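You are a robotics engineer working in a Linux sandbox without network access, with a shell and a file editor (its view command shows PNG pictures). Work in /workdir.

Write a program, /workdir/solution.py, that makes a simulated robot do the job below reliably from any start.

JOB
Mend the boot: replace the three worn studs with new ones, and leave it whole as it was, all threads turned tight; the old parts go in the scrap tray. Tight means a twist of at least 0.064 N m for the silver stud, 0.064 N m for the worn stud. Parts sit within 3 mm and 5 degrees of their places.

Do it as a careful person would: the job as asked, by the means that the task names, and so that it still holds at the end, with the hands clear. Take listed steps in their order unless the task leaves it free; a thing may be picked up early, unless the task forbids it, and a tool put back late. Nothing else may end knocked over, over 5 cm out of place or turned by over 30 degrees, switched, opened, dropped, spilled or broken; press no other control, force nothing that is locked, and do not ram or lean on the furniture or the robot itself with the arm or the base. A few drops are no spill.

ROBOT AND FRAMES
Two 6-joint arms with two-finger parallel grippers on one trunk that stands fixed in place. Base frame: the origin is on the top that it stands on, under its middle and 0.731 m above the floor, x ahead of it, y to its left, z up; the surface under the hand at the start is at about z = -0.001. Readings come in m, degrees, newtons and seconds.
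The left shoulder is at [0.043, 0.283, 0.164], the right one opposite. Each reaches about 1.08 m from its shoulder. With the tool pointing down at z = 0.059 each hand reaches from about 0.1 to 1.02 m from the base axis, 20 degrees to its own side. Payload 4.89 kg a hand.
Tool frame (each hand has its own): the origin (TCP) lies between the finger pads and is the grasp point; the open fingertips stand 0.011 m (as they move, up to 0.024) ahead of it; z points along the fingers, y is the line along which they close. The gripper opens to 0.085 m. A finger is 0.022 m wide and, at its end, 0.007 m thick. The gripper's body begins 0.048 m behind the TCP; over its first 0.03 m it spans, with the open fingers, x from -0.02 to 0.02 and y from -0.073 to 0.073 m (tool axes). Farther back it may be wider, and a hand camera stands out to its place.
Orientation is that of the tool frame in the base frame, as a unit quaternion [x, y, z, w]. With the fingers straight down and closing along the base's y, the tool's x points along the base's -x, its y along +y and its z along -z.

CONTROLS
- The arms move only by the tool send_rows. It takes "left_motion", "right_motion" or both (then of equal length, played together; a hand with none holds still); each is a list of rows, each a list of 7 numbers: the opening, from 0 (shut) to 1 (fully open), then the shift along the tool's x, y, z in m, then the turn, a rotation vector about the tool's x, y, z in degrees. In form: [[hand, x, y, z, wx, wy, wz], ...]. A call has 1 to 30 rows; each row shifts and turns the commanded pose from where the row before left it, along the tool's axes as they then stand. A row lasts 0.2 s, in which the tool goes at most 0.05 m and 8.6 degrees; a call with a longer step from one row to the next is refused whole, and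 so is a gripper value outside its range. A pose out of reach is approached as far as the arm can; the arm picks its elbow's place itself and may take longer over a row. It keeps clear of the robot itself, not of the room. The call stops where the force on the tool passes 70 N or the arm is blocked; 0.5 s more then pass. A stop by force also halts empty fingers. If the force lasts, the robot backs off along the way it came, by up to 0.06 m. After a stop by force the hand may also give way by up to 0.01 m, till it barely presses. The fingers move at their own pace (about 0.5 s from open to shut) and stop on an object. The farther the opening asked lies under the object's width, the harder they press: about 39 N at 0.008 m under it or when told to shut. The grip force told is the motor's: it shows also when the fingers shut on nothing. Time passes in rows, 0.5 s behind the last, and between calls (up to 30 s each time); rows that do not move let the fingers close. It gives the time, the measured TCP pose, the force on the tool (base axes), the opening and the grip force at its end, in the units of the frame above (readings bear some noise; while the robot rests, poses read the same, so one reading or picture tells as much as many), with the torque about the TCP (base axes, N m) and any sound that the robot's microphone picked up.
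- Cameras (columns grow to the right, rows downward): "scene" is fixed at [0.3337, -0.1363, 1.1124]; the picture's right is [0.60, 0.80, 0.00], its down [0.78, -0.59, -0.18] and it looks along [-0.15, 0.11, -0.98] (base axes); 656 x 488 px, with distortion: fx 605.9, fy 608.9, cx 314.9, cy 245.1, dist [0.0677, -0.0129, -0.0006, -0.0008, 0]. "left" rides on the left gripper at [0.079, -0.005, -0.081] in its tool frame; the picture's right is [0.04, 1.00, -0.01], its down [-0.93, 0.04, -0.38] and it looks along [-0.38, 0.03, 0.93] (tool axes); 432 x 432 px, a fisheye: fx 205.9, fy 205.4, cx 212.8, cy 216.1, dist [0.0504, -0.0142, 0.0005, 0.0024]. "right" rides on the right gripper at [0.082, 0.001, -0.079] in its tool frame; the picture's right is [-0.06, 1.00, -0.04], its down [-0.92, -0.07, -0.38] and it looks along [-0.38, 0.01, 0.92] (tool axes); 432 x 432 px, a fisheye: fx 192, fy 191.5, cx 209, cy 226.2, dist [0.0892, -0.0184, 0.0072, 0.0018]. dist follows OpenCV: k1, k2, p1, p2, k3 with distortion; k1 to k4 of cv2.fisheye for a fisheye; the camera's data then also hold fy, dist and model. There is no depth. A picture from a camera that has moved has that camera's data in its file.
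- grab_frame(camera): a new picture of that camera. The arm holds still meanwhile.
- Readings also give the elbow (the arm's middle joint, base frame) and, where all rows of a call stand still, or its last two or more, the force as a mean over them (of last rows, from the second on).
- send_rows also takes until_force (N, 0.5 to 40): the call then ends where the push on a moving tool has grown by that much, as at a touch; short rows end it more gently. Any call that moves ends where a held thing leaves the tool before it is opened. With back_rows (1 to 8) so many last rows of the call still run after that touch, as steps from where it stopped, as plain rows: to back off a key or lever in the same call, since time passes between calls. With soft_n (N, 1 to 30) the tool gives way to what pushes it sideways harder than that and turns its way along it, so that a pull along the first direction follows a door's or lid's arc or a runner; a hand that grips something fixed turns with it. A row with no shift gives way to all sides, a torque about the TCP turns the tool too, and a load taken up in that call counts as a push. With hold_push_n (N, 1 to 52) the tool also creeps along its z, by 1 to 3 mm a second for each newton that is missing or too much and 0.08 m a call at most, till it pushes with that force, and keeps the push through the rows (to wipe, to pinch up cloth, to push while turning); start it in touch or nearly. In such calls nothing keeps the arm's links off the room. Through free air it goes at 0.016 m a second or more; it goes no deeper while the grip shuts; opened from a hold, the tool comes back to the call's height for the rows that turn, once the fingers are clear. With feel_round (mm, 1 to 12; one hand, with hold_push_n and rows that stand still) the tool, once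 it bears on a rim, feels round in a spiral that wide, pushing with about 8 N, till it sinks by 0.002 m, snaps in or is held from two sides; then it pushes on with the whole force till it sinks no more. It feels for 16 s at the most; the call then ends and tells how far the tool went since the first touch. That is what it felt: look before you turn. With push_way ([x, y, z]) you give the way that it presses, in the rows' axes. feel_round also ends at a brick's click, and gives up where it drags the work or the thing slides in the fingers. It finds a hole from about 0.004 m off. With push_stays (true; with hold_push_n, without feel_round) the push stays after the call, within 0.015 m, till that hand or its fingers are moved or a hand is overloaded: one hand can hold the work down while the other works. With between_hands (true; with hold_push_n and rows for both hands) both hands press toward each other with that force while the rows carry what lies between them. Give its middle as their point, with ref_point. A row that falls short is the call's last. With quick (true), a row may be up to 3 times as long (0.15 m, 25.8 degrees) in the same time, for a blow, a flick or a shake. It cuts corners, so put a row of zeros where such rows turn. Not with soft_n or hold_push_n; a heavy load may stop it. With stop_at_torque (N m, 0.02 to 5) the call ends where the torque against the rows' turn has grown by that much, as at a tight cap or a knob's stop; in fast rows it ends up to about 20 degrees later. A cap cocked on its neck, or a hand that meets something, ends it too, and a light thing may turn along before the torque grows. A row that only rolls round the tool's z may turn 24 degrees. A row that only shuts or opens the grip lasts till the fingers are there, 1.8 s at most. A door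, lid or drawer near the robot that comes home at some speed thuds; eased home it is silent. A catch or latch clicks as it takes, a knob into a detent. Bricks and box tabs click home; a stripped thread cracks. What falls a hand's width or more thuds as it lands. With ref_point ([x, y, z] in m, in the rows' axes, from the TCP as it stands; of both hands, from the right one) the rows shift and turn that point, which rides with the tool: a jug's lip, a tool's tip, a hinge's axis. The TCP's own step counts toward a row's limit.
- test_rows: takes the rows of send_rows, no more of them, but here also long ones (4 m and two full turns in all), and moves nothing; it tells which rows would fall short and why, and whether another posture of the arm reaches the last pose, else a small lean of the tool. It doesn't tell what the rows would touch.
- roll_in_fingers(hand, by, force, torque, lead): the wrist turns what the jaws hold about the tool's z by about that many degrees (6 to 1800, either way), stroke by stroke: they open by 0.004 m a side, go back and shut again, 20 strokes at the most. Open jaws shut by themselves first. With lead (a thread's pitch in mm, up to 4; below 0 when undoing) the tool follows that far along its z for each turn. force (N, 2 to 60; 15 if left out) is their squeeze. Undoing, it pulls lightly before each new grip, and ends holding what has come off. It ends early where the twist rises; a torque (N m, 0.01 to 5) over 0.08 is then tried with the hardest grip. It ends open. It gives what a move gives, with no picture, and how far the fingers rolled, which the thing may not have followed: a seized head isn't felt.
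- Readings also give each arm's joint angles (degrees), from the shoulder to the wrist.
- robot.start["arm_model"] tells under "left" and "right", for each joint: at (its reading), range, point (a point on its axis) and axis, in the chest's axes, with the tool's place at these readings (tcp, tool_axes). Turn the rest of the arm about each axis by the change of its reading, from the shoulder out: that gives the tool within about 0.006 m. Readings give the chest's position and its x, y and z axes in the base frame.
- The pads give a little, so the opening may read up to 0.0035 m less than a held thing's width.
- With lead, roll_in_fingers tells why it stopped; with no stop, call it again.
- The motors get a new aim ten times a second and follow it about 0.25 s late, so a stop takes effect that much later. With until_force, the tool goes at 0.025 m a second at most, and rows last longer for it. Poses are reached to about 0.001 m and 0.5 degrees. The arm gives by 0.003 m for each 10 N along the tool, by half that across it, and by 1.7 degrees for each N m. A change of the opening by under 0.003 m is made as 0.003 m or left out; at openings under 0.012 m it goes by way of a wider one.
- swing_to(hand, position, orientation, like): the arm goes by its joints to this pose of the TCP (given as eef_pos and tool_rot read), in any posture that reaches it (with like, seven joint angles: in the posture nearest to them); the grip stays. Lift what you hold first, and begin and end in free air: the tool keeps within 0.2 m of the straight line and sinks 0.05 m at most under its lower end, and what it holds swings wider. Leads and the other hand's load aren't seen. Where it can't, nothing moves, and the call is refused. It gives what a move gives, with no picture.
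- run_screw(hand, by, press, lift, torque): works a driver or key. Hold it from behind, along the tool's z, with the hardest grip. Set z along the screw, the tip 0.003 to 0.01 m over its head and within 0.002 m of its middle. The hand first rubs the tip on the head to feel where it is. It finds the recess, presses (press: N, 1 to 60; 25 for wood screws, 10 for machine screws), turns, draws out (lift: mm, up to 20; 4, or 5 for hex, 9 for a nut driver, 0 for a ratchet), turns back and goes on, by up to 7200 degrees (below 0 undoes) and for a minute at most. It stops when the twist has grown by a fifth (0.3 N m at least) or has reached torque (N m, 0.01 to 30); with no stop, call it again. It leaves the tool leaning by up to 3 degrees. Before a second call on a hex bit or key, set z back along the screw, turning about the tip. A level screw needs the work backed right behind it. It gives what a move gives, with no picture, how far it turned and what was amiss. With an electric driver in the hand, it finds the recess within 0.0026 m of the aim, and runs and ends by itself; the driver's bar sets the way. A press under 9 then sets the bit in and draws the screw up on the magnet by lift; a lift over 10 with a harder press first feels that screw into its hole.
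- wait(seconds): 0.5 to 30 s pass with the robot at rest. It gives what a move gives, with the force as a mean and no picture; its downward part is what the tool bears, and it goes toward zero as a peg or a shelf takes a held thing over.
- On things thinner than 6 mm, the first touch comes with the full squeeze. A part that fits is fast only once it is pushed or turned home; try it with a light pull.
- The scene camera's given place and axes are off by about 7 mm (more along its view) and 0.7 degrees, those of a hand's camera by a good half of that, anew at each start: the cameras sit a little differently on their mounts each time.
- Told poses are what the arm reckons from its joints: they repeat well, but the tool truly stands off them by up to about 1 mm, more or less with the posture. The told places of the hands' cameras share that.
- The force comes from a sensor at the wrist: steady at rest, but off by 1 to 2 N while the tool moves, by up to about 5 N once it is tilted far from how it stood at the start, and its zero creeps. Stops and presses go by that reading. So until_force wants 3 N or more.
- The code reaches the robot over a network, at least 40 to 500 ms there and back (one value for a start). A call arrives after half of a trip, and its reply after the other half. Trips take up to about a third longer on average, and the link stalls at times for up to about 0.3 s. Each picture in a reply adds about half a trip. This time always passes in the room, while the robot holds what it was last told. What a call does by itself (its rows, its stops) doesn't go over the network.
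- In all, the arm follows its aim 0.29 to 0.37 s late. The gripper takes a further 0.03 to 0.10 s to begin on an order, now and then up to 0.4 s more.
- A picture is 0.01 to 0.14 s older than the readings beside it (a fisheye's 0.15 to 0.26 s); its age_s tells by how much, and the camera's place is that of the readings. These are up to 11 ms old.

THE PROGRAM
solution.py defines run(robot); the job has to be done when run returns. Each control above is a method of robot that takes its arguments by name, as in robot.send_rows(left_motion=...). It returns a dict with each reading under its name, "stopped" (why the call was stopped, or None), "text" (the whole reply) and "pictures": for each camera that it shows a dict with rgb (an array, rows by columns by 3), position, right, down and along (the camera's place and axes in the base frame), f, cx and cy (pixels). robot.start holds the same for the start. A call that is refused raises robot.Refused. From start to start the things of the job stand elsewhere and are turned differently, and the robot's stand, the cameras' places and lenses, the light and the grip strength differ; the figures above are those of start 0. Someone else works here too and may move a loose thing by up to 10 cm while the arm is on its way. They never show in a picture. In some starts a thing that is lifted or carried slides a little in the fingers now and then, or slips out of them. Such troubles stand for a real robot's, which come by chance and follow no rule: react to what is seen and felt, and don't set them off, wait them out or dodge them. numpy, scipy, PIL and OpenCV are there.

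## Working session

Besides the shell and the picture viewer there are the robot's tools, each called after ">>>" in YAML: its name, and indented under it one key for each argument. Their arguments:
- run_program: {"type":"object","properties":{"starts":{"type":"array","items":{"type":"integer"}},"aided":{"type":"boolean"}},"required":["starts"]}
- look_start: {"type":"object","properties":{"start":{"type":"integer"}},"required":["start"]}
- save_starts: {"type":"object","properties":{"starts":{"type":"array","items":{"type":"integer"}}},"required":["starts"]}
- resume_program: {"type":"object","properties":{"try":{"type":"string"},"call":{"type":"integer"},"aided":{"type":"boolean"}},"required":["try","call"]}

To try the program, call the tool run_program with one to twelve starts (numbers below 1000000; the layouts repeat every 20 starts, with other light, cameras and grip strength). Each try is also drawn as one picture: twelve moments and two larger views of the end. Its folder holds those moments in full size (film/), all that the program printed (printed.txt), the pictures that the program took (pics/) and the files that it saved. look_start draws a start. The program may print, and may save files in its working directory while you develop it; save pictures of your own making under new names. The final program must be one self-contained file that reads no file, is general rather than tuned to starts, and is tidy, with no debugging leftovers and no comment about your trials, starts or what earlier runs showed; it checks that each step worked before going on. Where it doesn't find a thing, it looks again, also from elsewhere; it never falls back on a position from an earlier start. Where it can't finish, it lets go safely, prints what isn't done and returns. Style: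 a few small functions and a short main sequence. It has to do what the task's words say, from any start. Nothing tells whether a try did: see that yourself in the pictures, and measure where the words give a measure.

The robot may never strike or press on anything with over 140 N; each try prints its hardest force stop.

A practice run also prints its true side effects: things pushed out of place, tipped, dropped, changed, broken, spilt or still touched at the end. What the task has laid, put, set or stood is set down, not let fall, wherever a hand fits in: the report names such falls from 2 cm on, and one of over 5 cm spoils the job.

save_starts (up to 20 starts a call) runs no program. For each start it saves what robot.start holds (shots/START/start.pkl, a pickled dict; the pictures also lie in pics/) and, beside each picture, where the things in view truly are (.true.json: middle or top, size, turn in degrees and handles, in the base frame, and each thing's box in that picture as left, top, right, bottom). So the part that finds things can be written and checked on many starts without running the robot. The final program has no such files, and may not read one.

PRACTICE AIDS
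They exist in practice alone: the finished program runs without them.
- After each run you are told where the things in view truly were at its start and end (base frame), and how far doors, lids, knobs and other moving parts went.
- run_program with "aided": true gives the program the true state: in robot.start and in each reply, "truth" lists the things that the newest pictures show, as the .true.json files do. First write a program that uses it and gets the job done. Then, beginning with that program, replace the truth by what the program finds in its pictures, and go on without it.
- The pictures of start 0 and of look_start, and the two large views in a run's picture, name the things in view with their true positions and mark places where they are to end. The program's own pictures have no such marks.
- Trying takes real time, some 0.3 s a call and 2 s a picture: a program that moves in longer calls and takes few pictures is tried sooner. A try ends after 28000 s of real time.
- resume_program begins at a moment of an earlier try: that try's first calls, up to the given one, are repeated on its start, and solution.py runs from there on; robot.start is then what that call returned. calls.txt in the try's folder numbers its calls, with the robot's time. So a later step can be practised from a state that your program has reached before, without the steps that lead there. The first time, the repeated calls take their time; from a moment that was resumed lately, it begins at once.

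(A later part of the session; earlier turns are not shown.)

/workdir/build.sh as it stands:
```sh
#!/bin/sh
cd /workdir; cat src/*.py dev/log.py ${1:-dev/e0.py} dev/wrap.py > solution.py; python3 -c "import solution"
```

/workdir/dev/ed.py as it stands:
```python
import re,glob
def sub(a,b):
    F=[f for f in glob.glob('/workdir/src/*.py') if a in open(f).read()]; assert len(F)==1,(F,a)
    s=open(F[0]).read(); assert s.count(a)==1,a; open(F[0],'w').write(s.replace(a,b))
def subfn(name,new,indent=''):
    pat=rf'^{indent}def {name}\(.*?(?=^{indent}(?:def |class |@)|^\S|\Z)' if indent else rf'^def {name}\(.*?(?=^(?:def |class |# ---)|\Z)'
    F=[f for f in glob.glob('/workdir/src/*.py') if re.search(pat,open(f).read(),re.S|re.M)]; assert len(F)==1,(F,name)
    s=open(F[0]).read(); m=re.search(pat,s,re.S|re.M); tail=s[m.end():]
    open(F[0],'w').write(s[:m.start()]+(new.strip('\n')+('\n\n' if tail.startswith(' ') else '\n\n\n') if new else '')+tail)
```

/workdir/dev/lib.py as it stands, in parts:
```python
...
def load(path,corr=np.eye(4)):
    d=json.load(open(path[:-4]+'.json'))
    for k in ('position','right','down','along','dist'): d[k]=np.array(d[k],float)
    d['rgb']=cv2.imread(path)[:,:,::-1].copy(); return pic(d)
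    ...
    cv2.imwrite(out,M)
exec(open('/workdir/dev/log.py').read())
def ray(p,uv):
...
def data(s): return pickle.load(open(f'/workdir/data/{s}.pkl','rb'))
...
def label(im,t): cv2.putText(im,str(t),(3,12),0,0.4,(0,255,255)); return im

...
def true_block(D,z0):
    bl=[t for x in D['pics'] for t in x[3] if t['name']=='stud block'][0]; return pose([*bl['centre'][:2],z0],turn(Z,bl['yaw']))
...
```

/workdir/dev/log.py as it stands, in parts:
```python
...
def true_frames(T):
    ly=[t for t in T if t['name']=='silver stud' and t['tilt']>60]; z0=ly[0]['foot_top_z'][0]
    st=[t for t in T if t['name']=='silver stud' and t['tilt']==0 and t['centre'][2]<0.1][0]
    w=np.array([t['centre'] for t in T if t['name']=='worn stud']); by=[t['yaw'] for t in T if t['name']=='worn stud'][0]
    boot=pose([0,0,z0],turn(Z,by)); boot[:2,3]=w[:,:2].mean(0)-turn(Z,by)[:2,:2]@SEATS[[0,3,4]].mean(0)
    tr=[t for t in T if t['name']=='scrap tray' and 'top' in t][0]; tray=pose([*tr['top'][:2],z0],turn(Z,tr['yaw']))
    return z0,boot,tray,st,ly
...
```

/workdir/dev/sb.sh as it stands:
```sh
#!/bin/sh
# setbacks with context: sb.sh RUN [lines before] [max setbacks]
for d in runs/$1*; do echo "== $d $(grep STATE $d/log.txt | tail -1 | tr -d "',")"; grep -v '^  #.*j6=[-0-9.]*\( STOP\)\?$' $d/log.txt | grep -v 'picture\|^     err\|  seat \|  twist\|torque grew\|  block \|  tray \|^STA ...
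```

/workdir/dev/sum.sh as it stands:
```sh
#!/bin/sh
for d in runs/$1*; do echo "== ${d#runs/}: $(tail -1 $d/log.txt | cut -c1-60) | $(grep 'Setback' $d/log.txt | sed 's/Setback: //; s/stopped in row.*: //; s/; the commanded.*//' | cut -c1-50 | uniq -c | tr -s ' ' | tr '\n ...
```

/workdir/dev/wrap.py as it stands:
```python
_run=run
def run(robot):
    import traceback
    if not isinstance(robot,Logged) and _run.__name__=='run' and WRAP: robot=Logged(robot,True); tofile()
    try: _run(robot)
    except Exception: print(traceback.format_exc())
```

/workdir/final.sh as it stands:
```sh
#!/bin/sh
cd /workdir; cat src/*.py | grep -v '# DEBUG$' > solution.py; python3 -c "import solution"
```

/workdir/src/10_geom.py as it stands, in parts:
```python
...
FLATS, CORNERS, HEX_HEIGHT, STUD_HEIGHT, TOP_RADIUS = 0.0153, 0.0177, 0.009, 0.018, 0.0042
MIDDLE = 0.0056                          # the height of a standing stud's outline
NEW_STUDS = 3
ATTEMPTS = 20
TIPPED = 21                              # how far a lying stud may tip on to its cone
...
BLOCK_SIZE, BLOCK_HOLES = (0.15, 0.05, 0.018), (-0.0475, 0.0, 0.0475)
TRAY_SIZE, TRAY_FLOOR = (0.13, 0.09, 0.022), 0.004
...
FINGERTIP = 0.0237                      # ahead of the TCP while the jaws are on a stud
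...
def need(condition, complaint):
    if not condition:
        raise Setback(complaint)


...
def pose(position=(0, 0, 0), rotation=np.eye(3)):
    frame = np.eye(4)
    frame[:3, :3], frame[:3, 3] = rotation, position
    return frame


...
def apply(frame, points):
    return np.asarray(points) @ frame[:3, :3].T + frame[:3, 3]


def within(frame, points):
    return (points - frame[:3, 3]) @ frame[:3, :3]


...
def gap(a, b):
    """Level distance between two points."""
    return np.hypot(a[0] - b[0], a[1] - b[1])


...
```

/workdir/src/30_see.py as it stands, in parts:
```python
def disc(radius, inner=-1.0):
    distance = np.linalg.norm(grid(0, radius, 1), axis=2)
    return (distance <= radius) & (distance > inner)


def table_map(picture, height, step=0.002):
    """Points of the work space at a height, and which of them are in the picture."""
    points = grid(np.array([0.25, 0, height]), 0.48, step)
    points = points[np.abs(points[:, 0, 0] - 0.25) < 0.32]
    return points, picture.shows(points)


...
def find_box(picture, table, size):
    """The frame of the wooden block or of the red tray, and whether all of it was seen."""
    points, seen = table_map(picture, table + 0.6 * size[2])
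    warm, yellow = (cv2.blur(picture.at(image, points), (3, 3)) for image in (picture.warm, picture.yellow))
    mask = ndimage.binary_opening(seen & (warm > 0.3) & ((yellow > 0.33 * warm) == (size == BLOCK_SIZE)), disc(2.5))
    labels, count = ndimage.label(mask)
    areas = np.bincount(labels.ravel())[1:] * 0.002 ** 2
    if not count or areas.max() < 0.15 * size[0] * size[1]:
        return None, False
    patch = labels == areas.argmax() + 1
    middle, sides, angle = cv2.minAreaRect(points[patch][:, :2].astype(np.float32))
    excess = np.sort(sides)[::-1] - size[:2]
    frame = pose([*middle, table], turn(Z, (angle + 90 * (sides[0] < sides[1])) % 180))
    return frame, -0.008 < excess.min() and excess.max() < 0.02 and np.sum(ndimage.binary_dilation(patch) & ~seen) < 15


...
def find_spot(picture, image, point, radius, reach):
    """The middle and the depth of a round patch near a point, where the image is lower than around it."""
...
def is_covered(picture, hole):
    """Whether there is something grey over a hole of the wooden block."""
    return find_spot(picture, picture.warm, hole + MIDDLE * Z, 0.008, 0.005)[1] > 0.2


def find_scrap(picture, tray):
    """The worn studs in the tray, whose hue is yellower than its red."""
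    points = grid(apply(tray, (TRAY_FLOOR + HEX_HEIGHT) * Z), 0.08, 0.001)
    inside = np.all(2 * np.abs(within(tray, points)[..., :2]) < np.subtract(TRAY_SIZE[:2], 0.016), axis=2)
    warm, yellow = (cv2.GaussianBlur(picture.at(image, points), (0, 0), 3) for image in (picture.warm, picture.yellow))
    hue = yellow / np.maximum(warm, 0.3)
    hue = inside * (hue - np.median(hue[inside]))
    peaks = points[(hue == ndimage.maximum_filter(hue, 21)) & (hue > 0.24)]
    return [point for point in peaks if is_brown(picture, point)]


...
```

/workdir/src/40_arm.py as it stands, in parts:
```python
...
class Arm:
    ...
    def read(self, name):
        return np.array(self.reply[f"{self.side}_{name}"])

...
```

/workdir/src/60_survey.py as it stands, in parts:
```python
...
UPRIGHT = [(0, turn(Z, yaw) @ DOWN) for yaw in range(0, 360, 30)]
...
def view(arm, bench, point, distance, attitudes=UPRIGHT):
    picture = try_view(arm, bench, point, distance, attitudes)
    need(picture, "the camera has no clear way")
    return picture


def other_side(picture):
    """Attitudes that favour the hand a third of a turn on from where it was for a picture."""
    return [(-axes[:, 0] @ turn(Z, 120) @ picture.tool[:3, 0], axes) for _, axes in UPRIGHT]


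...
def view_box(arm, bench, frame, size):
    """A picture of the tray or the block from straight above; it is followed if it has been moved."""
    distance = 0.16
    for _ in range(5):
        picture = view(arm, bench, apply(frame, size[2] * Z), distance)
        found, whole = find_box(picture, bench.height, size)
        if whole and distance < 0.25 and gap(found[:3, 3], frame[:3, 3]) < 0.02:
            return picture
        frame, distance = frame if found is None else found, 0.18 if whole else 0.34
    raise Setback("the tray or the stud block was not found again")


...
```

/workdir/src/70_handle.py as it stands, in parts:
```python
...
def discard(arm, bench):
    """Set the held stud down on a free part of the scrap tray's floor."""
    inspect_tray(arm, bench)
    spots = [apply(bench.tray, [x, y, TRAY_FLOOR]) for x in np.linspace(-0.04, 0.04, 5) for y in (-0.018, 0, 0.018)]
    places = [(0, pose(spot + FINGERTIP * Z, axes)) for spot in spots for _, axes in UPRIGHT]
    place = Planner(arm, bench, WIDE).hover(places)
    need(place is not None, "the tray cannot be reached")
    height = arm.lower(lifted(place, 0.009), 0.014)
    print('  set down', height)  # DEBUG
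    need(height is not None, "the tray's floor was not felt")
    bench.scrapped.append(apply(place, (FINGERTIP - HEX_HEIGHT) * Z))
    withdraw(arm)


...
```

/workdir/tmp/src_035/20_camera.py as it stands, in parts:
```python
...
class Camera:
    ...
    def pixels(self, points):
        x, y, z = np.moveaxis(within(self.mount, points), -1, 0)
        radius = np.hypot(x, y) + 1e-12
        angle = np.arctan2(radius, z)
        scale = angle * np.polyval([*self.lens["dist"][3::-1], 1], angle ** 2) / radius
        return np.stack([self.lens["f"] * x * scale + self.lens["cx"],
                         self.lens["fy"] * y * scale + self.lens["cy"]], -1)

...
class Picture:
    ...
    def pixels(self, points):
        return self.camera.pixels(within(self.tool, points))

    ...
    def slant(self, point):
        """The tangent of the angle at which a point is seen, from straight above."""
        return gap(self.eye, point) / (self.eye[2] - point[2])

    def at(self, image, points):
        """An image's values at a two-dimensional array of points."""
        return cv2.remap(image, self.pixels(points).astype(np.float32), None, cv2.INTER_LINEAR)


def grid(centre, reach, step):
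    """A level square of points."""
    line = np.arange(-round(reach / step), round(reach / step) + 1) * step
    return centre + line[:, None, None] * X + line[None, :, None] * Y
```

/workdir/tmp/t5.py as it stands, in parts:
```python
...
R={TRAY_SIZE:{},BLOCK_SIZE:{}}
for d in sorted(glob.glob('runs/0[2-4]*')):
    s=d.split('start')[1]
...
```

View /workdir/tmp/a.png

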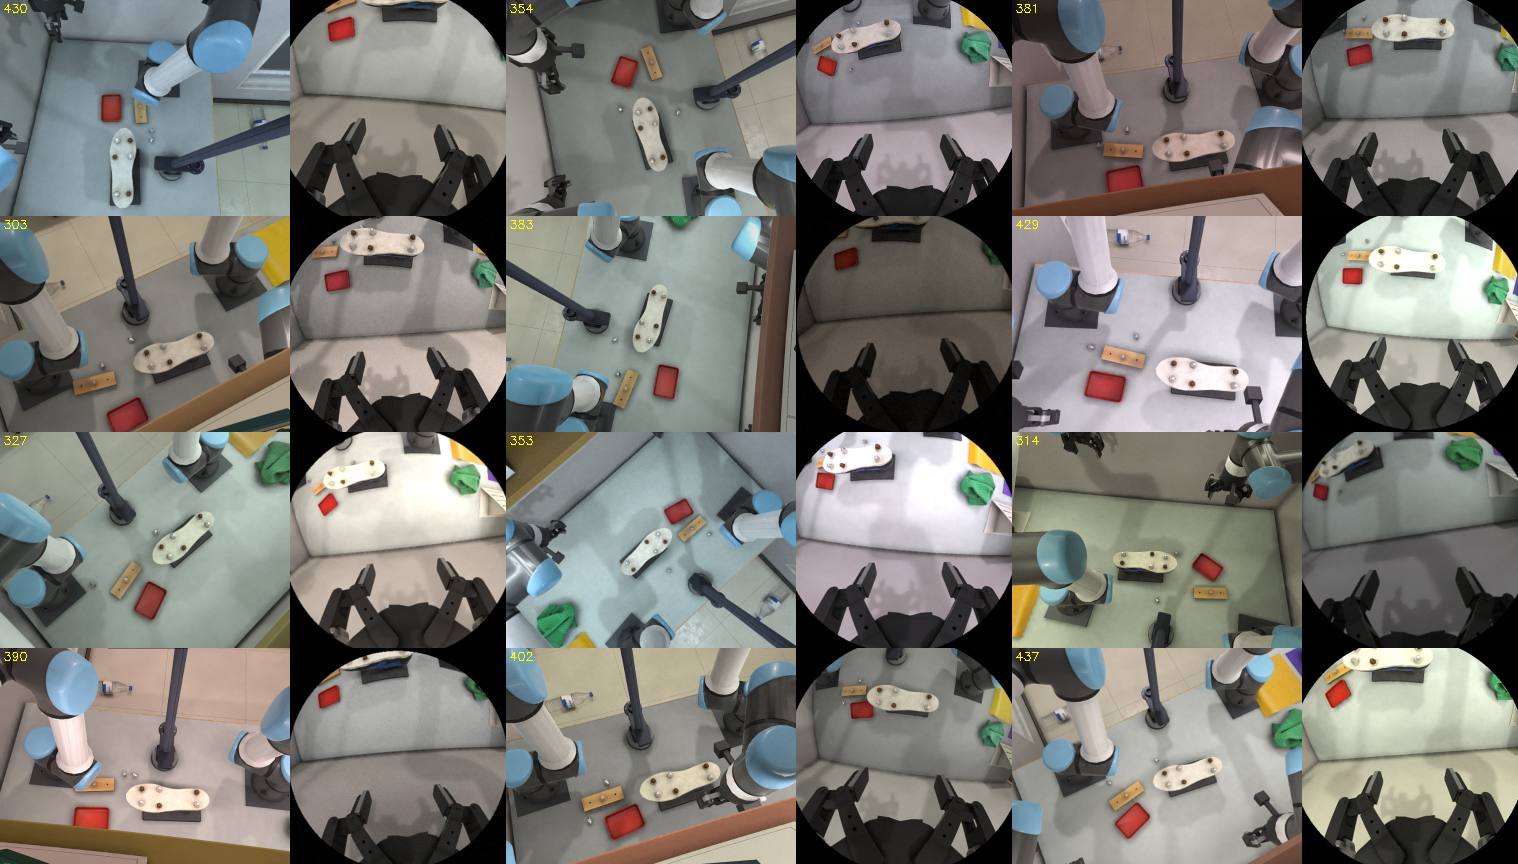

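```bash
cd /workdir && cat > tmp/t6.py <<'EOF'
exec(open('dev/lib.py').read())
import multiprocessing as mp
cv2.setNumThreads(1)
LAY={}
for s in range(20):
    D=data(s); z0,boot,tray,st,ly=true_frames(D['start']['truth']); LAY[s]=z0,boot,tray,true_block(D,z0)
def fb(points,seen,mask,table,size):
    labels, count = ndimage.label(ndimage.binary_opening(seen&mask, disc(2.5)))
    areas = np.bincount(labels.ravel())[1:] * 0.002 ** 2
    if not count or areas.max() < 0.15 * size[0] * size[1]: return None,False,None
    patch = labels == areas.argmax() + 1
    middle, sides, angle = cv2.minAreaRect(points[patch][:, :2].astype(np.float32))
    excess = np.sort(sides)[::-1] - size[:2]
    return middle, -0.008 < excess.min() and excess.max() < 0.02 and np.sum(ndimage.binary_dilation(patch) & ~seen) < 15, excess
V=['old',0.3,0.26,0.22,0.18]
def job(d):
    s=int(d.split('start')[1]); z0,boot,tray,block=LAY[s%20]; out=[]
    F=sorted(glob.glob(d+'/pics/*_left.png'),key=lambda f:int(f.split('/')[-1].split('_')[0]))
    for f in F[:34]:
        p=load(f)
        for size,T in ((TRAY_SIZE,tray),(BLOCK_SIZE,block)):
            points, seen = table_map(p, z0 + 0.6 * size[2])
            warm, yellow = (cv2.blur(p.at(image, points), (3, 3)) for image in (p.warm, p.yellow))
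            r=[]
            for v in V:
                m=(warm>0.3)&((yellow>0.33*warm)==(size==BLOCK_SIZE)) if v=='old' else (warm>v)&((np.expm1(yellow)>0.29*np.expm1(warm))==(size==BLOCK_SIZE))
                mid,whole,ex=fb(points,seen,m,z0,size); r.append((whole,mid and gap(mid,T[:3,3]),ex))
            out.append((f,size,p.slant(T[:3,3]),r))
    return out
D={d.split('start')[1]:d for d in sorted(glob.glob('runs/0[3-4]*')) if len(glob.glob(d+'/pics/*_left.png'))>30}
with mp.Pool(2) as P: R=sum(P.map(job,list(D.values())),[])
pickle.dump(R,open('tmp/fb.pkl','wb'))
for size in (TRAY_SIZE,BLOCK_SIZE):
    for k,v in enumerate(V):
        A=[r for r in R if r[1]==size]; N=[r for r in A if r[2]<0.1]
        print(size,v,'good',sum(r[3][k][0] and r[3][k][1]<0.025 for r in A),'false',[r[0][5:-9] for r in A if r[3][k][0] and r[3][k][1]>=0.025][:5],'near',sum(r[3][k][0] for r in N),'/',len(N),np.percentile([r[3][k][2] for r in N if r[3][k][0]],[1,50,99]),np.percentile([r[3][k][1] for r in N if r[3][k][0]],[50,95]))
EOF
time python3 tmp/t6.py
```

```text
(0.13, 0.09, 0.022) old good 607 false [] near 175 / 179 [-0.0007  0.006   0.0155] [0.0032 0.0084]
(0.13, 0.09, 0.022) 0.3 good 612 false [] near 179 / 179 [-0.      0.006   0.0155] [0.0032 0.0081]
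(0.13, 0.09, 0.022) 0.26 good 603 false [] near 179 / 179 [0.0004 0.0061 0.0161] [0.0032 0.0081]
(0.13, 0.09, 0.022) 0.22 good 595 false [] near 179 / 179 [0.0008 0.0067 0.0164] [0.0032 0.0081]
(0.13, 0.09, 0.022) 0.18 good 589 false [] near 179 / 179 [0.0012 0.0074 0.0171] [0.0032 0.0082]
(0.15, 0.05, 0.018) old good 596 false [] near 216 / 217 [-0.0048  0.0019  0.0141] [0.0029 0.0086]
(0.15, 0.05, 0.018) 0.3 good 596 false [] near 216 / 217 [-0.0048  0.0019  0.0141] [0.0029 0.0086]
(0.15, 0.05, 0.018) 0.26 good 601 false [] near 217 / 217 [-0.0037  0.0027  0.0149] [0.003  0.0085]
(0.15, 0.05, 0.018) 0.22 good 600 false [] near 217 / 217 [-0.0029  0.0037  0.0157] [0.0029 0.0087]
(0.15, 0.05, 0.018) 0.18 good 600 false [] near 217 / 217 [-0.0019  0.0044  0.0165] [0.0029 0.0088]
real	2m2.458s
user	3m22.412s
sys	0m13.490s
```

```bash
cd /workdir && cat > tmp/e.py <<'EOF'
import sys; sys.path.insert(0,'/workdir/dev')
from ed import *
sub('''    warm, yellow = (cv2.blur(picture.at(image, points), (3, 3)) for image in (picture.warm, picture.yellow))
    mask = ndimage.binary_opening(seen & (warm > 0.3) & ((yellow > 0.33 * warm) == (size == BLOCK_SIZE)), disc(2.5))
''','''    warm, hue = picture.tint(points, 0.8)
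    mask = ndimage.binary_opening(seen & (warm > 0.23) & ((hue > 0.29) == (size == BLOCK_SIZE)), disc(2.5))
''')
sub('''    return frame, -0.008 < excess.min() and excess.max() < 0.02 and np.sum(ndimage.binary_dilation(patch) & ~seen) < 15''',
'''    return frame, np.abs(excess - 0.007).max() < 0.016 and np.sum(ndimage.binary_dilation(patch) & ~seen) < 15''')
sub('''        return cv2.remap(image, self.pixels(points).astype(np.float32), None, cv2.INTER_LINEAR)
''','''        return cv2.remap(image, self.pixels(points).astype(np.float32), None, cv2.INTER_LINEAR)

    def tint(self, points, blur):
        """The warmth at an array of points, and the hue, which is 0 for red and 1 for yellow."""
        warm, yellow = (cv2.GaussianBlur(self.at(image, points), (0, 0), blur) for image in (self.warm, self.yellow))
        return warm, np.expm1(yellow) / np.expm1(np.maximum(warm, 0.2))
''')
sub('''    distance = 0.16
    for _ in range(5):
        picture = view(arm, bench, apply(frame, size[2] * Z), distance)
''','''    distance, attitudes = 0.16, UPRIGHT
    for _ in range(5):
        picture = view(arm, bench, apply(frame, size[2] * Z), distance, attitudes)
''')
sub('''        frame, distance = frame if found is None else found, 0.18 if whole else 0.34
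''','''        frame, distance, attitudes = frame if found is None else found, 0.18 if whole else 0.34, other_side(picture)
''')
EOF
python3 tmp/e.py; cat > tmp/t7.py <<'EOF'
exec(open('dev/lib.py').read())
import multiprocessing as mp
cv2.setNumThreads(1)
LAY={}
for s in range(20):
    D=data(s); z0,boot,tray,st,ly=true_frames(D['start']['truth']); LAY[s]=z0,boot,tray,true_block(D,z0)
def job(d):
    s=int(d.split('start')[1]); z0,boot,T,B=LAY[s%20]; out=[]; cov=[]
    F=sorted(glob.glob(d+'/pics/*_left.png'),key=lambda f:int(f.split('/')[-1].split('_')[0]))
    for f in F[:110]:
        pos=json.load(open(f[:-4]+'.json'))['position']
        if gap(pos,B[:3,3])<0.015 and 0.15<pos[2]<0.25:
            p=load(f); bl,whole=find_box(p,z0,BLOCK_SIZE)
            if whole: cov+=[(s,find_spot(p,p.warm,apply(bl,[h,0,0.018+MIDDLE]),0.008,0.005)[1]) for h in BLOCK_HOLES]
        if gap(pos,T[:3,3])>0.015 or pos[2]>0.25: continue
        p=load(f); tray,whole=find_box(p,z0,TRAY_SIZE)
        if not whole: continue
        points = grid(apply(tray, (TRAY_FLOOR + HEX_HEIGHT) * Z), 0.08, 0.001)
        inside = np.all(2 * np.abs(within(tray, points)[..., :2]) < np.subtract(TRAY_SIZE[:2], 0.016), axis=2)
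        warm,h=p.tint(points,3); med=np.median(h[inside]); hue=inside*(h-med)
        m=(hue == ndimage.maximum_filter(hue, 21)) & (hue > 0.03)
        out+=[(f,v,med,np.percentile(p.at(p.warm - p.light, grid(q, 0.004, 0.001)), 10)) for v,q in zip(hue[m],points[m])]
    return out,cov
D={d.split('start')[1]:d for d in sorted(glob.glob('runs/0[2-4]*')) if len(glob.glob(d+'/pics/*_left.png'))>30}
with mp.Pool(2) as P: R=P.map(job,list(D.values()))
C=sum((r[1] for r in R),[]); R=sum((r[0] for r in R),[])
v=np.array([r[1] for r in R]); print(np.histogram(v,np.arange(0,0.7,0.03))[0])
for r in sorted(R,key=lambda r:r[1]):
    if 0.08<r[1]<0.23: print(r[0][5:-9],np.round(r[1:],2))
print('brown',np.sort([r[3] for r in R if r[1]>0.15])[:8])
c=np.array([x[1] for x in C]); print(np.histogram(c,np.arange(0,0.7,0.03))[0]); print([(s,round(float(x),2)) for s,x in C if 0.08<x<0.29])
EOF
python3 tmp/t7.py
```

```text
[   0 1516   25    9    0    0    0    0    4   20   53   60   73  102   43   55   34   29   16    4    0    0    0]
040_start114/pics/372 [ 0.08 -0.18  1.4 ]
040_start114/pics/540 [ 0.08 -0.2   0.8 ]
040_start114/pics/372 [ 0.08 -0.18  0.98]
040_start114/pics/540 [ 0.08 -0.2   0.72]
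040_start114/pics/372 [ 0.09 -0.18  0.86]
040_start114/pics/214 [ 0.09 -0.21  0.56]
040_start114/pics/214 [ 0.09 -0.21  0.58]
040_start114/pics/540 [ 0.09 -0.2   1.23]
040_start114/pics/214 [ 0.1  -0.21  0.77]
040_start114/pics/540 [ 0.1  -0.2   1.19]
040_start114/pics/214 [ 0.1  -0.21  0.81]
040_start114/pics/540 [ 0.1  -0.2   1.53]
040_start114/pics/540 [ 0.1  -0.2   0.85]
040_start114/pics/214 [ 0.11 -0.21  1.13]
040_start114/pics/214 [ 0.11 -0.21  1.55]
040_start114/pics/214 [ 0.11 -0.21  1.32]
brown [1.0486 1.0683 1.087  1.0893 1.0981 1.142  1.1476 1.1583]
[855   0   0   0   0   0   0   0   0   0   0   0   5  29  48  55  68  47  25   5   0   1   2]
[]
```

```bash
cd /workdir && cat > tmp/e.py <<'EOF'
import sys; sys.path.insert(0,'/workdir/dev')
from ed import *
sub('''    warm, yellow = (cv2.GaussianBlur(picture.at(image, points), (0, 0), 3) for image in (picture.warm, picture.yellow))
    hue = yellow / np.maximum(warm, 0.3)
''','''    _, hue = picture.tint(points, 3)
''')
sub("(hue > 0.24)]","(hue > 0.16)]")
sub("0.008, 0.005)[1] > 0.2\n","0.008, 0.005)[1] > 0.15\n")
sub('''    places = [(0, pose(spot + FINGERTIP * Z, axes)) for spot in spots for _, axes in UPRIGHT]
''','''    rooms = [min([0.03] + [gap(spot, stud) for stud in bench.scrapped + bench.loose]) for spot in spots]
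    places = [(-40 * room, pose(spot + FINGERTIP * Z, axes))
              for spot, room in zip(spots, rooms) if room > CORNERS for _, axes in UPRIGHT]
''')
sub('''    need(height is not None, "the tray's floor was not felt")''','''    need(height is not None and height < 0.009, "the tray's floor was not felt")''')
sub("ATTEMPTS = 20","ATTEMPTS = 15")
EOF
python3 tmp/e.py; grep -h '  set down' runs/03[5-9]*/log.txt runs/040*/log.txt | awk '{printf "%.0f\n", $3*1000}' | sort -n | uniq -c | tr -s ' \n' ' '; cat > dev/e0.py <<'EOF'
WRAP=True
ATTEMPTS=7
EOF
./build.sh
```

```text
 4 -3 31 -2 27 -1 3 -0 1 0 6 1 4 2 4 3 3 4 1 5 5 6 2 7 1 8 7 9 1 10 2 11 
```

>>> run_program:
  starts: [223,212,430,354,303,383,429,327,353,314,357,391]
  aided: true

```text
start 223: the program ran to its end; ended at 1104 s after 567 calls; force stops 0; side effects: none; picture: runs/052_start223/film.png
truly, at the start (base frame, m): silver stud middle [0.095, -0.067, 0.004], turned 41.0 degrees; silver stud middle [0.272, 0.125, 0.149], turned -97.0 degrees; silver stud middle [0.208, 0.006, 0.149], turned -97.0 degrees; silver stud middle [0.186, -0.256, 0.02], turned 23.0 degrees; silver stud middle [0.139, -0.206, 0.004], turned -168.0 degrees; silver stud middle [0.249, -0.059, 0.149], turned -97.0 degrees; worn stud middle [0.231, 0.13, 0.149], turned -97.0 degrees; worn stud middle [0.265, -0.001, 0.149], turned -97.0 degrees; worn stud middle [0.204, -0.054, 0.149], turned -97.0 degrees; scrap tray top [0.345, -0.199, 0.0], turned -91.0 degrees; rugby boot middle [0.24, 0.031, 0.07], turned -97.0 degrees; scrap tray middle [0.345, -0.199, 0.007], turned -91.0 degrees
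truly, at the end (base frame, m): silver stud middle [0.265, -0.001, 0.149], turned 30.0 degrees; silver stud middle [0.272, 0.125, 0.149], turned -97.0 degrees; silver stud middle [0.208, 0.006, 0.149], turned -97.0 degrees; silver stud middle [0.231, 0.13, 0.149], turned 100.0 degrees; silver stud middle [0.204, -0.054, 0.149], turned 23.0 degrees; silver stud middle [0.249, -0.06, 0.149], turned -97.0 degrees; worn stud middle [0.342, -0.181, 0.012], turned 120.0 degrees; worn stud middle [0.343, -0.218, 0.012], turned 119.0 degrees; worn stud middle [0.343, -0.16, 0.012], turned 120.0 degrees; scrap tray top [0.345, -0.199, 0.0], turned -91.0 degrees; rugby boot middle [0.24, 0.03, 0.07], turned -97.0 degrees; scrap tray middle [0.345, -0.199, 0.007], turned -91.0 degrees

start 212: the program ran to its end; ended at 1283 s after 601 calls; force stops 0; side effects: none; picture: runs/052_start212/film.png
truly, at the start (base frame, m): silver stud middle [0.141, -0.17, 0.002], turned 123.0 degrees; silver stud middle [0.288, 0.176, 0.148], turned -93.0 degrees; silver stud middle [0.232, 0.053, 0.148], turned -93.0 degrees; silver stud middle [0.19, -0.178, 0.018], turned 87.0 degrees; silver stud middle [0.225, -0.193, 0.002], turned -109.0 degrees; silver stud middle [0.278, -0.01, 0.148], turned -93.0 degrees; worn stud middle [0.247, 0.178, 0.148], turned -93.0 degrees; worn stud middle [0.29, 0.05, 0.148], turned -93.0 degrees; worn stud middle [0.232, -0.007, 0.148], turned -93.0 degrees; scrap tray top [0.331, -0.2, -0.002], turned -105.0 degrees; scrap tray middle [0.331, -0.2, 0.005], turned -105.0 degrees; rugby boot middle [0.262, 0.079, 0.068], turned -93.0 degrees
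truly, at the end (base frame, m): silver stud middle [0.289, 0.049, 0.148], turned 29.0 degrees; silver stud middle [0.285, 0.176, 0.148], turned -92.0 degrees; silver stud middle [0.231, 0.052, 0.148], turned -92.0 degrees; silver stud middle [0.244, 0.177, 0.148], turned 8.0 degrees; silver stud middle [0.231, -0.008, 0.148], turned -53.0 degrees; silver stud middle [0.277, -0.01, 0.148], turned -92.0 degrees; worn stud middle [0.338, -0.181, 0.01], turned 119.0 degrees; worn stud middle [0.323, -0.221, 0.01], turned 120.0 degrees; worn stud middle [0.342, -0.226, 0.01], turned 29.0 degrees; scrap tray top [0.331, -0.201, -0.002], turned -105.0 degrees; rugby boot middle [0.261, 0.079, 0.068], turned -92.0 degrees; scrap tray middle [0.331, -0.201, 0.005], turned -105.0 degrees; stud block middle [0.191, -0.177, 0.003], turned -94.0 degrees

start 430: the program ran to its end; ended at 1268 s after 570 calls; force stops 0; side effects: none; picture: runs/052_start430/film.png
truly, at the start (base frame, m): silver stud middle [0.085, -0.153, 0.005], turned -149.0 degrees; silver stud middle [0.203, 0.116, 0.151], turned -86.0 degrees; silver stud middle [0.163, -0.013, 0.151], turned -86.0 degrees; silver stud middle [0.141, -0.26, 0.021], turned 48.0 degrees; silver stud middle [0.084, -0.113, 0.005], turned 71.0 degrees; silver stud middle [0.216, -0.069, 0.151], turned -86.0 degrees; worn stud middle [0.162, 0.113, 0.151], turned -86.0 degrees; worn stud middle [0.221, -0.009, 0.151], turned -86.0 degrees; worn stud middle [0.17, -0.073, 0.151], turned -86.0 degrees; scrap tray top [0.272, -0.252, 0.001], turned -85.0 degrees; scrap tray middle [0.272, -0.252, 0.008], turned -85.0 degrees; rugby boot middle [0.19, 0.017, 0.071], turned -86.0 degrees
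truly, at the end (base frame, m): silver stud middle [0.171, -0.073, 0.151], turned -170.0 degrees; silver stud middle [0.203, 0.116, 0.151], turned -86.0 degrees; silver stud middle [0.163, -0.014, 0.151], turned -86.0 degrees; silver stud middle [0.162, 0.113, 0.151], turned 90.0 degrees; silver stud middle [0.221, -0.009, 0.151], turned 20.0 degrees; silver stud middle [0.217, -0.07, 0.151], turned -86.0 degrees; worn stud middle [0.27, -0.232, 0.013], turned 120.0 degrees; worn stud middle [0.272, -0.273, 0.013], turned 120.0 degrees; worn stud middle [0.268, -0.213, 0.013], turned 119.0 degrees; scrap tray top [0.272, -0.252, 0.001], turned -85.0 degrees; rugby boot middle [0.19, 0.017, 0.071], turned -86.0 degrees; scrap tray middle [0.272, -0.252, 0.008], turned -85.0 degrees

start 354: the program ran to its end; ended at 1167 s after 612 calls; force stops 0; side effects: none; picture: runs/052_start354/film.png
truly, at the start (base frame, m): silver stud middle [0.38, 0.001, -0.002], turned -61.0 degrees; silver stud middle [0.269, 0.229, 0.143], turned -81.0 degrees; silver stud middle [0.24, 0.096, 0.143], turned -81.0 degrees; silver stud middle [0.218, -0.186, 0.014], turned 173.0 degrees; silver stud middle [0.132, 0.046, -0.002], turned 42.0 degrees; silver stud middle [0.297, 0.045, 0.143], turned -81.0 degrees; worn stud middle [0.229, 0.222, 0.143], turned -81.0 degrees; worn stud middle [0.297, 0.105, 0.143], turned -81.0 degrees; worn stud middle [0.252, 0.038, 0.143], turned -81.0 degrees; scrap tray top [0.341, -0.16, -0.006], turned -116.0 degrees; rugby boot middle [0.264, 0.129, 0.064], turned -81.0 degrees
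truly, at the end (base frame, m): silver stud middle [0.268, 0.228, 0.143], turned -81.0 degrees; silver stud middle [0.228, 0.222, 0.143], turned -121.0 degrees; worn stud middle [0.35, -0.141, 0.006], turned 150.0 degrees; worn stud middle [0.331, -0.179, 0.006], turned 120.0 degrees; worn stud middle [0.339, -0.161, 0.006], turned 90.0 degrees; scrap tray top [0.341, -0.16, -0.006], turned -116.0 degrees; rugby boot middle [0.263, 0.128, 0.064], turned -81.0 degrees; scrap tray middle [0.341, -0.16, 0.001], turned -116.0 degrees; stud block middle [0.218, -0.187, -0.001], turned -78.0 degrees

start 303: the program ran to its end; ended at 1133 s after 564 calls; force stops 0; side effects: none; picture: runs/052_start303/film.png
truly, at the start (base frame, m): silver stud middle [0.095, -0.067, 0.004], turned 41.0 degrees; silver stud middle [0.272, 0.125, 0.149], turned -97.0 degrees; silver stud middle [0.208, 0.006, 0.149], turned -97.0 degrees; silver stud middle [0.186, -0.256, 0.02], turned 23.0 degrees; silver stud middle [0.139, -0.206, 0.004], turned -168.0 degrees; silver stud middle [0.249, -0.059, 0.149], turned -97.0 degrees; worn stud middle [0.231, 0.13, 0.149], turned -97.0 degrees; worn stud middle [0.265, -0.001, 0.149], turned -97.0 degrees; worn stud middle [0.204, -0.054, 0.149], turned -97.0 degrees; scrap tray top [0.345, -0.199, 0.0], turned -91.0 degrees; rugby boot middle [0.24, 0.031, 0.07], turned -97.0 degrees
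truly, at the end (base frame, m): silver stud middle [0.267, -0.001, 0.149], turned 150.0 degrees; silver stud middle [0.273, 0.125, 0.149], turned -97.0 degrees; silver stud middle [0.209, 0.006, 0.149], turned -97.0 degrees; silver stud middle [0.205, -0.054, 0.149], turned 20.0 degrees; silver stud middle [0.251, -0.059, 0.149], turned -97.0 degrees; worn stud middle [0.344, -0.18, 0.012], turned 120.0 degrees; worn stud middle [0.343, -0.22, 0.012], turned 120.0 degrees; worn stud middle [0.344, -0.16, 0.012], turned 120.0 degrees; scrap tray top [0.345, -0.199, 0.0], turned -91.0 degrees; rugby boot middle [0.241, 0.03, 0.07], turned -97.0 degrees; scrap tray middle [0.345, -0.199, 0.007], turned -91.0 degrees

start 383: the program ran to its end; ended at 1919 s after 1397 calls; force stops 0; side effects: stud on the floor; picture: runs/052_start383/film.png
truly, at the start (base frame, m): silver stud middle [0.095, -0.067, 0.004], turned 41.0 degrees; silver stud middle [0.272, 0.125, 0.149], turned -97.0 degrees; silver stud middle [0.208, 0.006, 0.149], turned -97.0 degrees; silver stud middle [0.186, -0.256, 0.02], turned 23.0 degrees; silver stud middle [0.139, -0.206, 0.004], turned -168.0 degrees; silver stud middle [0.249, -0.059, 0.149], turned -97.0 degrees; worn stud middle [0.231, 0.13, 0.149], turned -97.0 degrees; worn stud middle [0.265, -0.001, 0.149], turned -97.0 degrees; worn stud middle [0.204, -0.054, 0.149], turned -97.0 degrees; scrap tray top [0.345, -0.199, 0.0], turned -91.0 degrees; rugby boot middle [0.24, 0.031, 0.07], turned -97.0 degrees
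truly, at the end (base frame, m): silver stud middle [0.209, 0.006, 0.149], turned -97.0 degrees; silver stud middle [0.233, 0.13, 0.149], turned 28.0 degrees; silver stud middle [0.139, -0.206, 0.004], turned -168.0 degrees; silver stud middle [0.251, -0.059, 0.149], turned -97.0 degrees; worn stud middle [0.343, -0.177, 0.012], turned 120.0 degrees; worn stud middle [0.267, -0.001, 0.149], turned -97.0 degrees; worn stud middle [0.205, -0.053, 0.149], turned -97.0 degrees; scrap tray top [0.345, -0.199, 0.0], turned -91.0 degrees; rugby boot middle [0.241, 0.031, 0.07], turned -97.0 degrees; scrap tray middle [0.345, -0.199, 0.007], turned -91.0 degrees

start 429: the program ran to its end; ended at 1194 s after 594 calls; force stops 0; side effects: none; picture: runs/052_start429/film.png
truly, at the start (base frame, m): silver stud middle [0.229, -0.339, 0.007], turned 83.0 degrees; silver stud middle [0.35, 0.138, 0.153], turned -93.0 degrees; silver stud middle [0.293, 0.015, 0.153], turned -93.0 degrees; silver stud middle [0.261, -0.217, 0.023], turned -85.0 degrees; silver stud middle [0.183, -0.177, 0.007], turned -147.0 degrees; silver stud middle [0.339, -0.048, 0.153], turned -93.0 degrees; worn stud middle [0.309, 0.141, 0.153], turned -93.0 degrees; worn stud middle [0.351, 0.012, 0.153], turned -93.0 degrees; worn stud middle [0.293, -0.045, 0.153], turned -93.0 degrees; scrap tray top [0.364, -0.271, 0.003], turned -98.0 degrees; rugby boot middle [0.324, 0.042, 0.073], turned -93.0 degrees; scrap tray middle [0.364, -0.271, 0.01], turned -98.0 degrees
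truly, at the end (base frame, m): silver stud middle [0.292, -0.045, 0.153], turned -151.0 degrees; silver stud middle [0.292, 0.015, 0.153], turned -93.0 degrees; silver stud middle [0.35, 0.012, 0.153], turned 39.0 degrees; silver stud middle [0.338, -0.048, 0.153], turned -94.0 degrees; worn stud middle [0.365, -0.252, 0.015], turned 119.0 degrees; worn stud middle [0.359, -0.292, 0.015], turned 119.0 degrees; worn stud middle [0.356, -0.312, 0.015], turned 119.0 degrees; scrap tray top [0.365, -0.271, 0.003], turned -98.0 degrees; rugby boot middle [0.323, 0.042, 0.073], turned -93.0 degrees; stud block middle [0.261, -0.217, 0.008], turned -101.0 degrees; scrap tray middle [0.365, -0.271, 0.01], turned -98.0 degrees

start 327: the program ran to its end; ended at 1189 s after 582 calls; force stops 0; side effects: none; picture: runs/052_start327/film.png
truly, at the start (base frame, m): silver stud middle [0.157, 0.053, 0.0], turned -57.0 degrees; silver stud middle [0.29, 0.188, 0.146], turned -91.0 degrees; silver stud middle [0.237, 0.064, 0.146], turned -91.0 degrees; silver stud middle [0.229, -0.172, 0.017], turned -28.0 degrees; silver stud middle [0.154, -0.283, 0.0], turned -160.0 degrees; silver stud middle [0.285, 0.003, 0.146], turned -91.0 degrees; worn stud middle [0.249, 0.189, 0.146], turned -91.0 degrees; worn stud middle [0.295, 0.062, 0.146], turned -91.0 degrees; worn stud middle [0.239, 0.004, 0.146], turned -91.0 degrees; scrap tray top [0.354, -0.152, -0.003], turned -69.0 degrees; scrap tray middle [0.354, -0.152, 0.004], turned -69.0 degrees
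truly, at the end (base frame, m): silver stud middle [0.24, 0.003, 0.146], turned 16.0 degrees; silver stud middle [0.238, 0.063, 0.146], turned -91.0 degrees; silver stud middle [0.248, 0.189, 0.146], turned 50.0 degrees; silver stud middle [0.295, 0.062, 0.146], turned 41.0 degrees; silver stud middle [0.286, 0.002, 0.146], turned -91.0 degrees; worn stud middle [0.345, -0.135, 0.009], turned 90.0 degrees; worn stud middle [0.361, -0.172, 0.009], turned 150.0 degrees; worn stud middle [0.354, -0.153, 0.009], turned 149.0 degrees; scrap tray top [0.354, -0.152, -0.003], turned -69.0 degrees; rugby boot middle [0.267, 0.09, 0.066], turned -91.0 degrees; scrap tray middle [0.354, -0.152, 0.004], turned -69.0 degrees; stud block middle [0.228, -0.171, 0.002], turned -77.0 degrees

start 353: the program ran to its end; ended at 1169 s after 663 calls; force stops 0; side effects: none; picture: runs/052_start353/film.png
truly, at the start (base frame, m): silver stud middle [0.157, 0.048, 0.002], turned -126.0 degrees; silver stud middle [0.33, 0.146, 0.147], turned -96.0 degrees; silver stud middle [0.268, 0.025, 0.147], turned -96.0 degrees; silver stud middle [0.207, -0.185, 0.018], turned -161.0 degrees; silver stud middle [0.123, -0.226, 0.002], turned 65.0 degrees; silver stud middle [0.311, -0.04, 0.147], turned -96.0 degrees; worn stud middle [0.289, 0.15, 0.147], turned -96.0 degrees; worn stud middle [0.326, 0.019, 0.147], turned -96.0 degrees; worn stud middle [0.265, -0.035, 0.147], turned -96.0 degrees; scrap tray top [0.314, -0.206, -0.002], turned -109.0 degrees; rugby boot middle [0.3, 0.05, 0.068], turned -96.0 degrees
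truly, at the end (base frame, m): silver stud middle [0.326, 0.02, 0.147], turned 30.0 degrees; silver stud middle [0.268, 0.026, 0.147], turned -96.0 degrees; silver stud middle [0.264, -0.034, 0.147], turned -161.0 degrees; silver stud middle [0.31, -0.039, 0.147], turned -96.0 degrees; worn stud middle [0.318, -0.19, 0.01], turned 120.0 degrees; worn stud middle [0.305, -0.226, 0.01], turned 119.0 degrees; worn stud middle [0.327, -0.169, 0.01], turned 90.0 degrees; scrap tray top [0.314, -0.207, -0.002], turned -109.0 degrees; rugby boot middle [0.3, 0.051, 0.068], turned -96.0 degrees; scrap tray middle [0.314, -0.207, 0.005], turned -109.0 degrees; stud block middle [0.208, -0.185, 0.003], turned -97.0 degrees

start 314: the program ran to its end; ended at 1063 s after 604 calls; force stops 0; side effects: none; picture: runs/052_start314/film.png
truly, at the start (base frame, m): silver stud middle [0.38, 0.001, -0.002], turned -61.0 degrees; silver stud middle [0.269, 0.229, 0.143], turned -81.0 degrees; silver stud middle [0.24, 0.096, 0.143], turned -81.0 degrees; silver stud middle [0.218, -0.186, 0.014], turned 173.0 degrees; silver stud middle [0.132, 0.046, -0.002], turned 42.0 degrees; silver stud middle [0.297, 0.045, 0.143], turned -81.0 degrees; worn stud middle [0.229, 0.222, 0.143], turned -81.0 degrees; worn stud middle [0.297, 0.105, 0.143], turned -81.0 degrees; worn stud middle [0.252, 0.038, 0.143], turned -81.0 degrees; scrap tray top [0.341, -0.16, -0.006], turned -116.0 degrees; scrap tray middle [0.341, -0.16, 0.001], turned -116.0 degrees
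truly, at the end (base frame, m): silver stud middle [0.253, 0.037, 0.143], turned -26.0 degrees; silver stud middle [0.269, 0.228, 0.143], turned -81.0 degrees; silver stud middle [0.24, 0.096, 0.143], turned -81.0 degrees; silver stud middle [0.228, 0.221, 0.143], turned -121.0 degrees; silver stud middle [0.298, 0.105, 0.143], turned -139.0 degrees; silver stud middle [0.298, 0.044, 0.143], turned -81.0 degrees; worn stud middle [0.35, -0.142, 0.006], turned 150.0 degrees; worn stud middle [0.331, -0.178, 0.006], turned 90.0 degrees; worn stud middle [0.341, -0.16, 0.006], turned 90.0 degrees; scrap tray top [0.341, -0.16, -0.006], turned -116.0 degrees; rugby boot middle [0.264, 0.128, 0.064], turned -81.0 degrees; scrap tray middle [0.341, -0.16, 0.001], turned -116.0 degrees; stud block middle [0.218, -0.186, -0.001], turned -78.0 degrees

start 357: the program ran to its end; ended at 1192 s after 565 calls; force stops 0; side effects: none; picture: runs/052_start357/film.png
truly, at the start (base frame, m): silver stud middle [0.184, -0.322, 0.002], turned 47.0 degrees; silver stud middle [0.345, 0.078, 0.148], turned -98.0 degrees; silver stud middle [0.279, -0.04, 0.148], turned -98.0 degrees; silver stud middle [0.271, -0.273, 0.019], turned -134.0 degrees; silver stud middle [0.183, -0.091, 0.002], turned -121.0 degrees; silver stud middle [0.32, -0.106, 0.148], turned -98.0 degrees; worn stud middle [0.305, 0.084, 0.148], turned -98.0 degrees; worn stud middle [0.337, -0.048, 0.148], turned -98.0 degrees; worn stud middle [0.274, -0.1, 0.148], turned -98.0 degrees; scrap tray top [0.374, -0.291, -0.001], turned -71.0 degrees; scrap tray middle [0.374, -0.291, 0.006], turned -71.0 degrees; rugby boot middle [0.312, -0.016, 0.068], turned -98.0 degrees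; stud block middle [0.271, -0.273, 0.004], turned -80.0 degrees
truly, at the end (base frame, m): silver stud middle [0.337, -0.048, 0.148], turned 30.0 degrees; silver stud middle [0.28, -0.04, 0.148], turned -97.0 degrees; silver stud middle [0.275, -0.1, 0.148], turned 80.0 degrees; silver stud middle [0.32, -0.106, 0.148], turned -97.0 degrees; worn stud middle [0.366, -0.274, 0.011], turned 120.0 degrees; worn stud middle [0.38, -0.311, 0.011], turned 120.0 degrees; worn stud middle [0.397, -0.305, 0.011], turned 60.0 degrees; scrap tray top [0.375, -0.291, -0.001], turned -71.0 degrees; rugby boot middle [0.312, -0.016, 0.068], turned -97.0 degrees; stud block middle [0.271, -0.273, 0.004], turned -80.0 degrees

start 391: the program ran to its end; ended at 1057 s after 563 calls; force stops 0; side effects: none; picture: runs/052_start391/film.png
truly, at the start (base frame, m): silver stud middle [0.181, -0.111, 0.001], turned 33.0 degrees; silver stud middle [0.299, 0.175, 0.147], turned -99.0 degrees; silver stud middle [0.23, 0.059, 0.147], turned -99.0 degrees; silver stud middle [0.217, -0.151, 0.017], turned -38.0 degrees; silver stud middle [0.136, -0.231, 0.001], turned -40.0 degrees; silver stud middle [0.269, -0.008, 0.147], turned -99.0 degrees; worn stud middle [0.259, 0.182, 0.147], turned -99.0 degrees; worn stud middle [0.287, 0.05, 0.147], turned -99.0 degrees; worn stud middle [0.223, -0.001, 0.147], turned -99.0 degrees; scrap tray top [0.312, -0.221, -0.003], turned -94.0 degrees; scrap tray middle [0.312, -0.221, 0.004], turned -94.0 degrees; rugby boot middle [0.263, 0.082, 0.067], turned -99.0 degrees
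truly, at the end (base frame, m): silver stud middle [0.224, -0.001, 0.147], turned -100.0 degrees; silver stud middle [0.299, 0.175, 0.147], turned -99.0 degrees; silver stud middle [0.23, 0.059, 0.147], turned -99.0 degrees; silver stud middle [0.287, 0.05, 0.147], turned -91.0 degrees; silver stud middle [0.269, -0.008, 0.147], turned -99.0 degrees; worn stud middle [0.312, -0.203, 0.009], turned 120.0 degrees; worn stud middle [0.309, -0.242, 0.009], turned 120.0 degrees; worn stud middle [0.313, -0.183, 0.009], turned 119.0 degrees; scrap tray top [0.312, -0.222, -0.003], turned -94.0 degrees; rugby boot middle [0.263, 0.082, 0.067], turned -99.0 degrees; stud block middle [0.217, -0.15, 0.002], turned -99.0 degrees; scrap tray middle [0.312, -0.222, 0.004], turned -94.0 degrees
```

```bash
cd /workdir && ./final.sh; sh dev/sum.sh 052; sh dev/sb.sh 052_start383 8 2; ls -d runs/04[5-9]* runs/05[01]* 2>/dev/null | head; for d in runs/039* runs/040*; do grep '  set down' $d/log.txt | awk '{printf "%.0f ", $3*1000}'; done
```

```text
== 052_start212: The boot is mended: all six studs are tight and the worn one |  0
== 052_start223: The boot is mended: all six studs are tight and the worn one |  0
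== 052_start303: The boot is mended: all six studs are tight and the worn one |  0
== 052_start314: The boot is mended: all six studs are tight and the worn one |  0
== 052_start327: The boot is mended: all six studs are tight and the worn one |  0
== 052_start353: The boot is mended: all six studs are tight and the worn one |  1 the fingers did not come down beside the stud; 0
== 052_start354: The boot is mended: all six studs are tight and the worn one |  0
== 052_start357: The boot is mended: all six studs are tight and the worn one |  0
== 052_start383: Not done. The seats are: tight, fitted, fitted, worn, worn,  |  1 the held thing left the tool; 1 a stud was not found; 3 a stud is no longer where it lay; 1 the stud was missed; 1 a stud lies where the fingers do not fit; 0
== 052_start391: The boot is mended: all six studs are tight and the worn one |  0
== 052_start429: The boot is mended: all six studs are tight and the worn one |  0
== 052_start430: The boot is mended: all six studs are tight and the worn one |  0
== runs/052_start383 STATE [tight fitted fitted worn worn fitted] set() 2
  pushed -0.0001
  turned -0.0019
  pull -5.9 0.0001
  tight -0.29
  examine [ 0.0936 -0.0685  0.0039] 38 0 0.61 0.0
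  pick 15.0 yaw -135 cost 2.88 touch -0.0004
  width 0.0216
  #225 t=384.0/334 l30  p=[0.1515, -0.089, 0.2289] F=[-0.9, -1.0, -0.6] Tz=0.01 w=0.0097 gf=0.1 j6=-23.6 STOP >> heard: thud | stopped in row 14 (left hand): the held thing left the tool; the commanded pose is now the measured one
Setback: stopped in row 14 (left hand): the held thing left the tool; the commanded pose is now the measured one
--
  examine [ 0.1271 -0.4785  0.0039] 56 21 0.34 0.23
  examine [ 0.1281 -0.4699  0.0039] 6 0 0.37 0.25
  examine [ 0.1414 -0.472   0.0039] 116 0 0.32 0.25
  examine [0.2905 0.047  0.0169] 56 0 0.33 0.08
  examine [0.2985 0.0708 0.0169] 72 21 0.3 0.08
  examine [0.3167 0.1196 0.0039] 80 0 0.3 0.06
  examine [0.3054 0.1465 0.0169] 52 21 0.3 0.01
  examine [ 0.3346 -0.1686  0.0079] 162 21 0.32 0.06
Setback: a stud was not found
-2 -1 -0 -1 -1 -2 -1 -2 -1 -1 2 -2 -1 -1 -1 1 -2 -1 -2 -2 -1 -0 -1 -1 -2 -3 -0 -1 -2 -1 -1 -2 -2 -2 -2 -2 -1 -3 -2 -2 -1 -2 -1 -1 1 -1 -2 -2 -1 -2 -1 -2 -3 -2 -2 -1 -2 1 -2 1 -1 -2 -2 -1 -2 -2 -1 0 1 -2 -3 -2 
```

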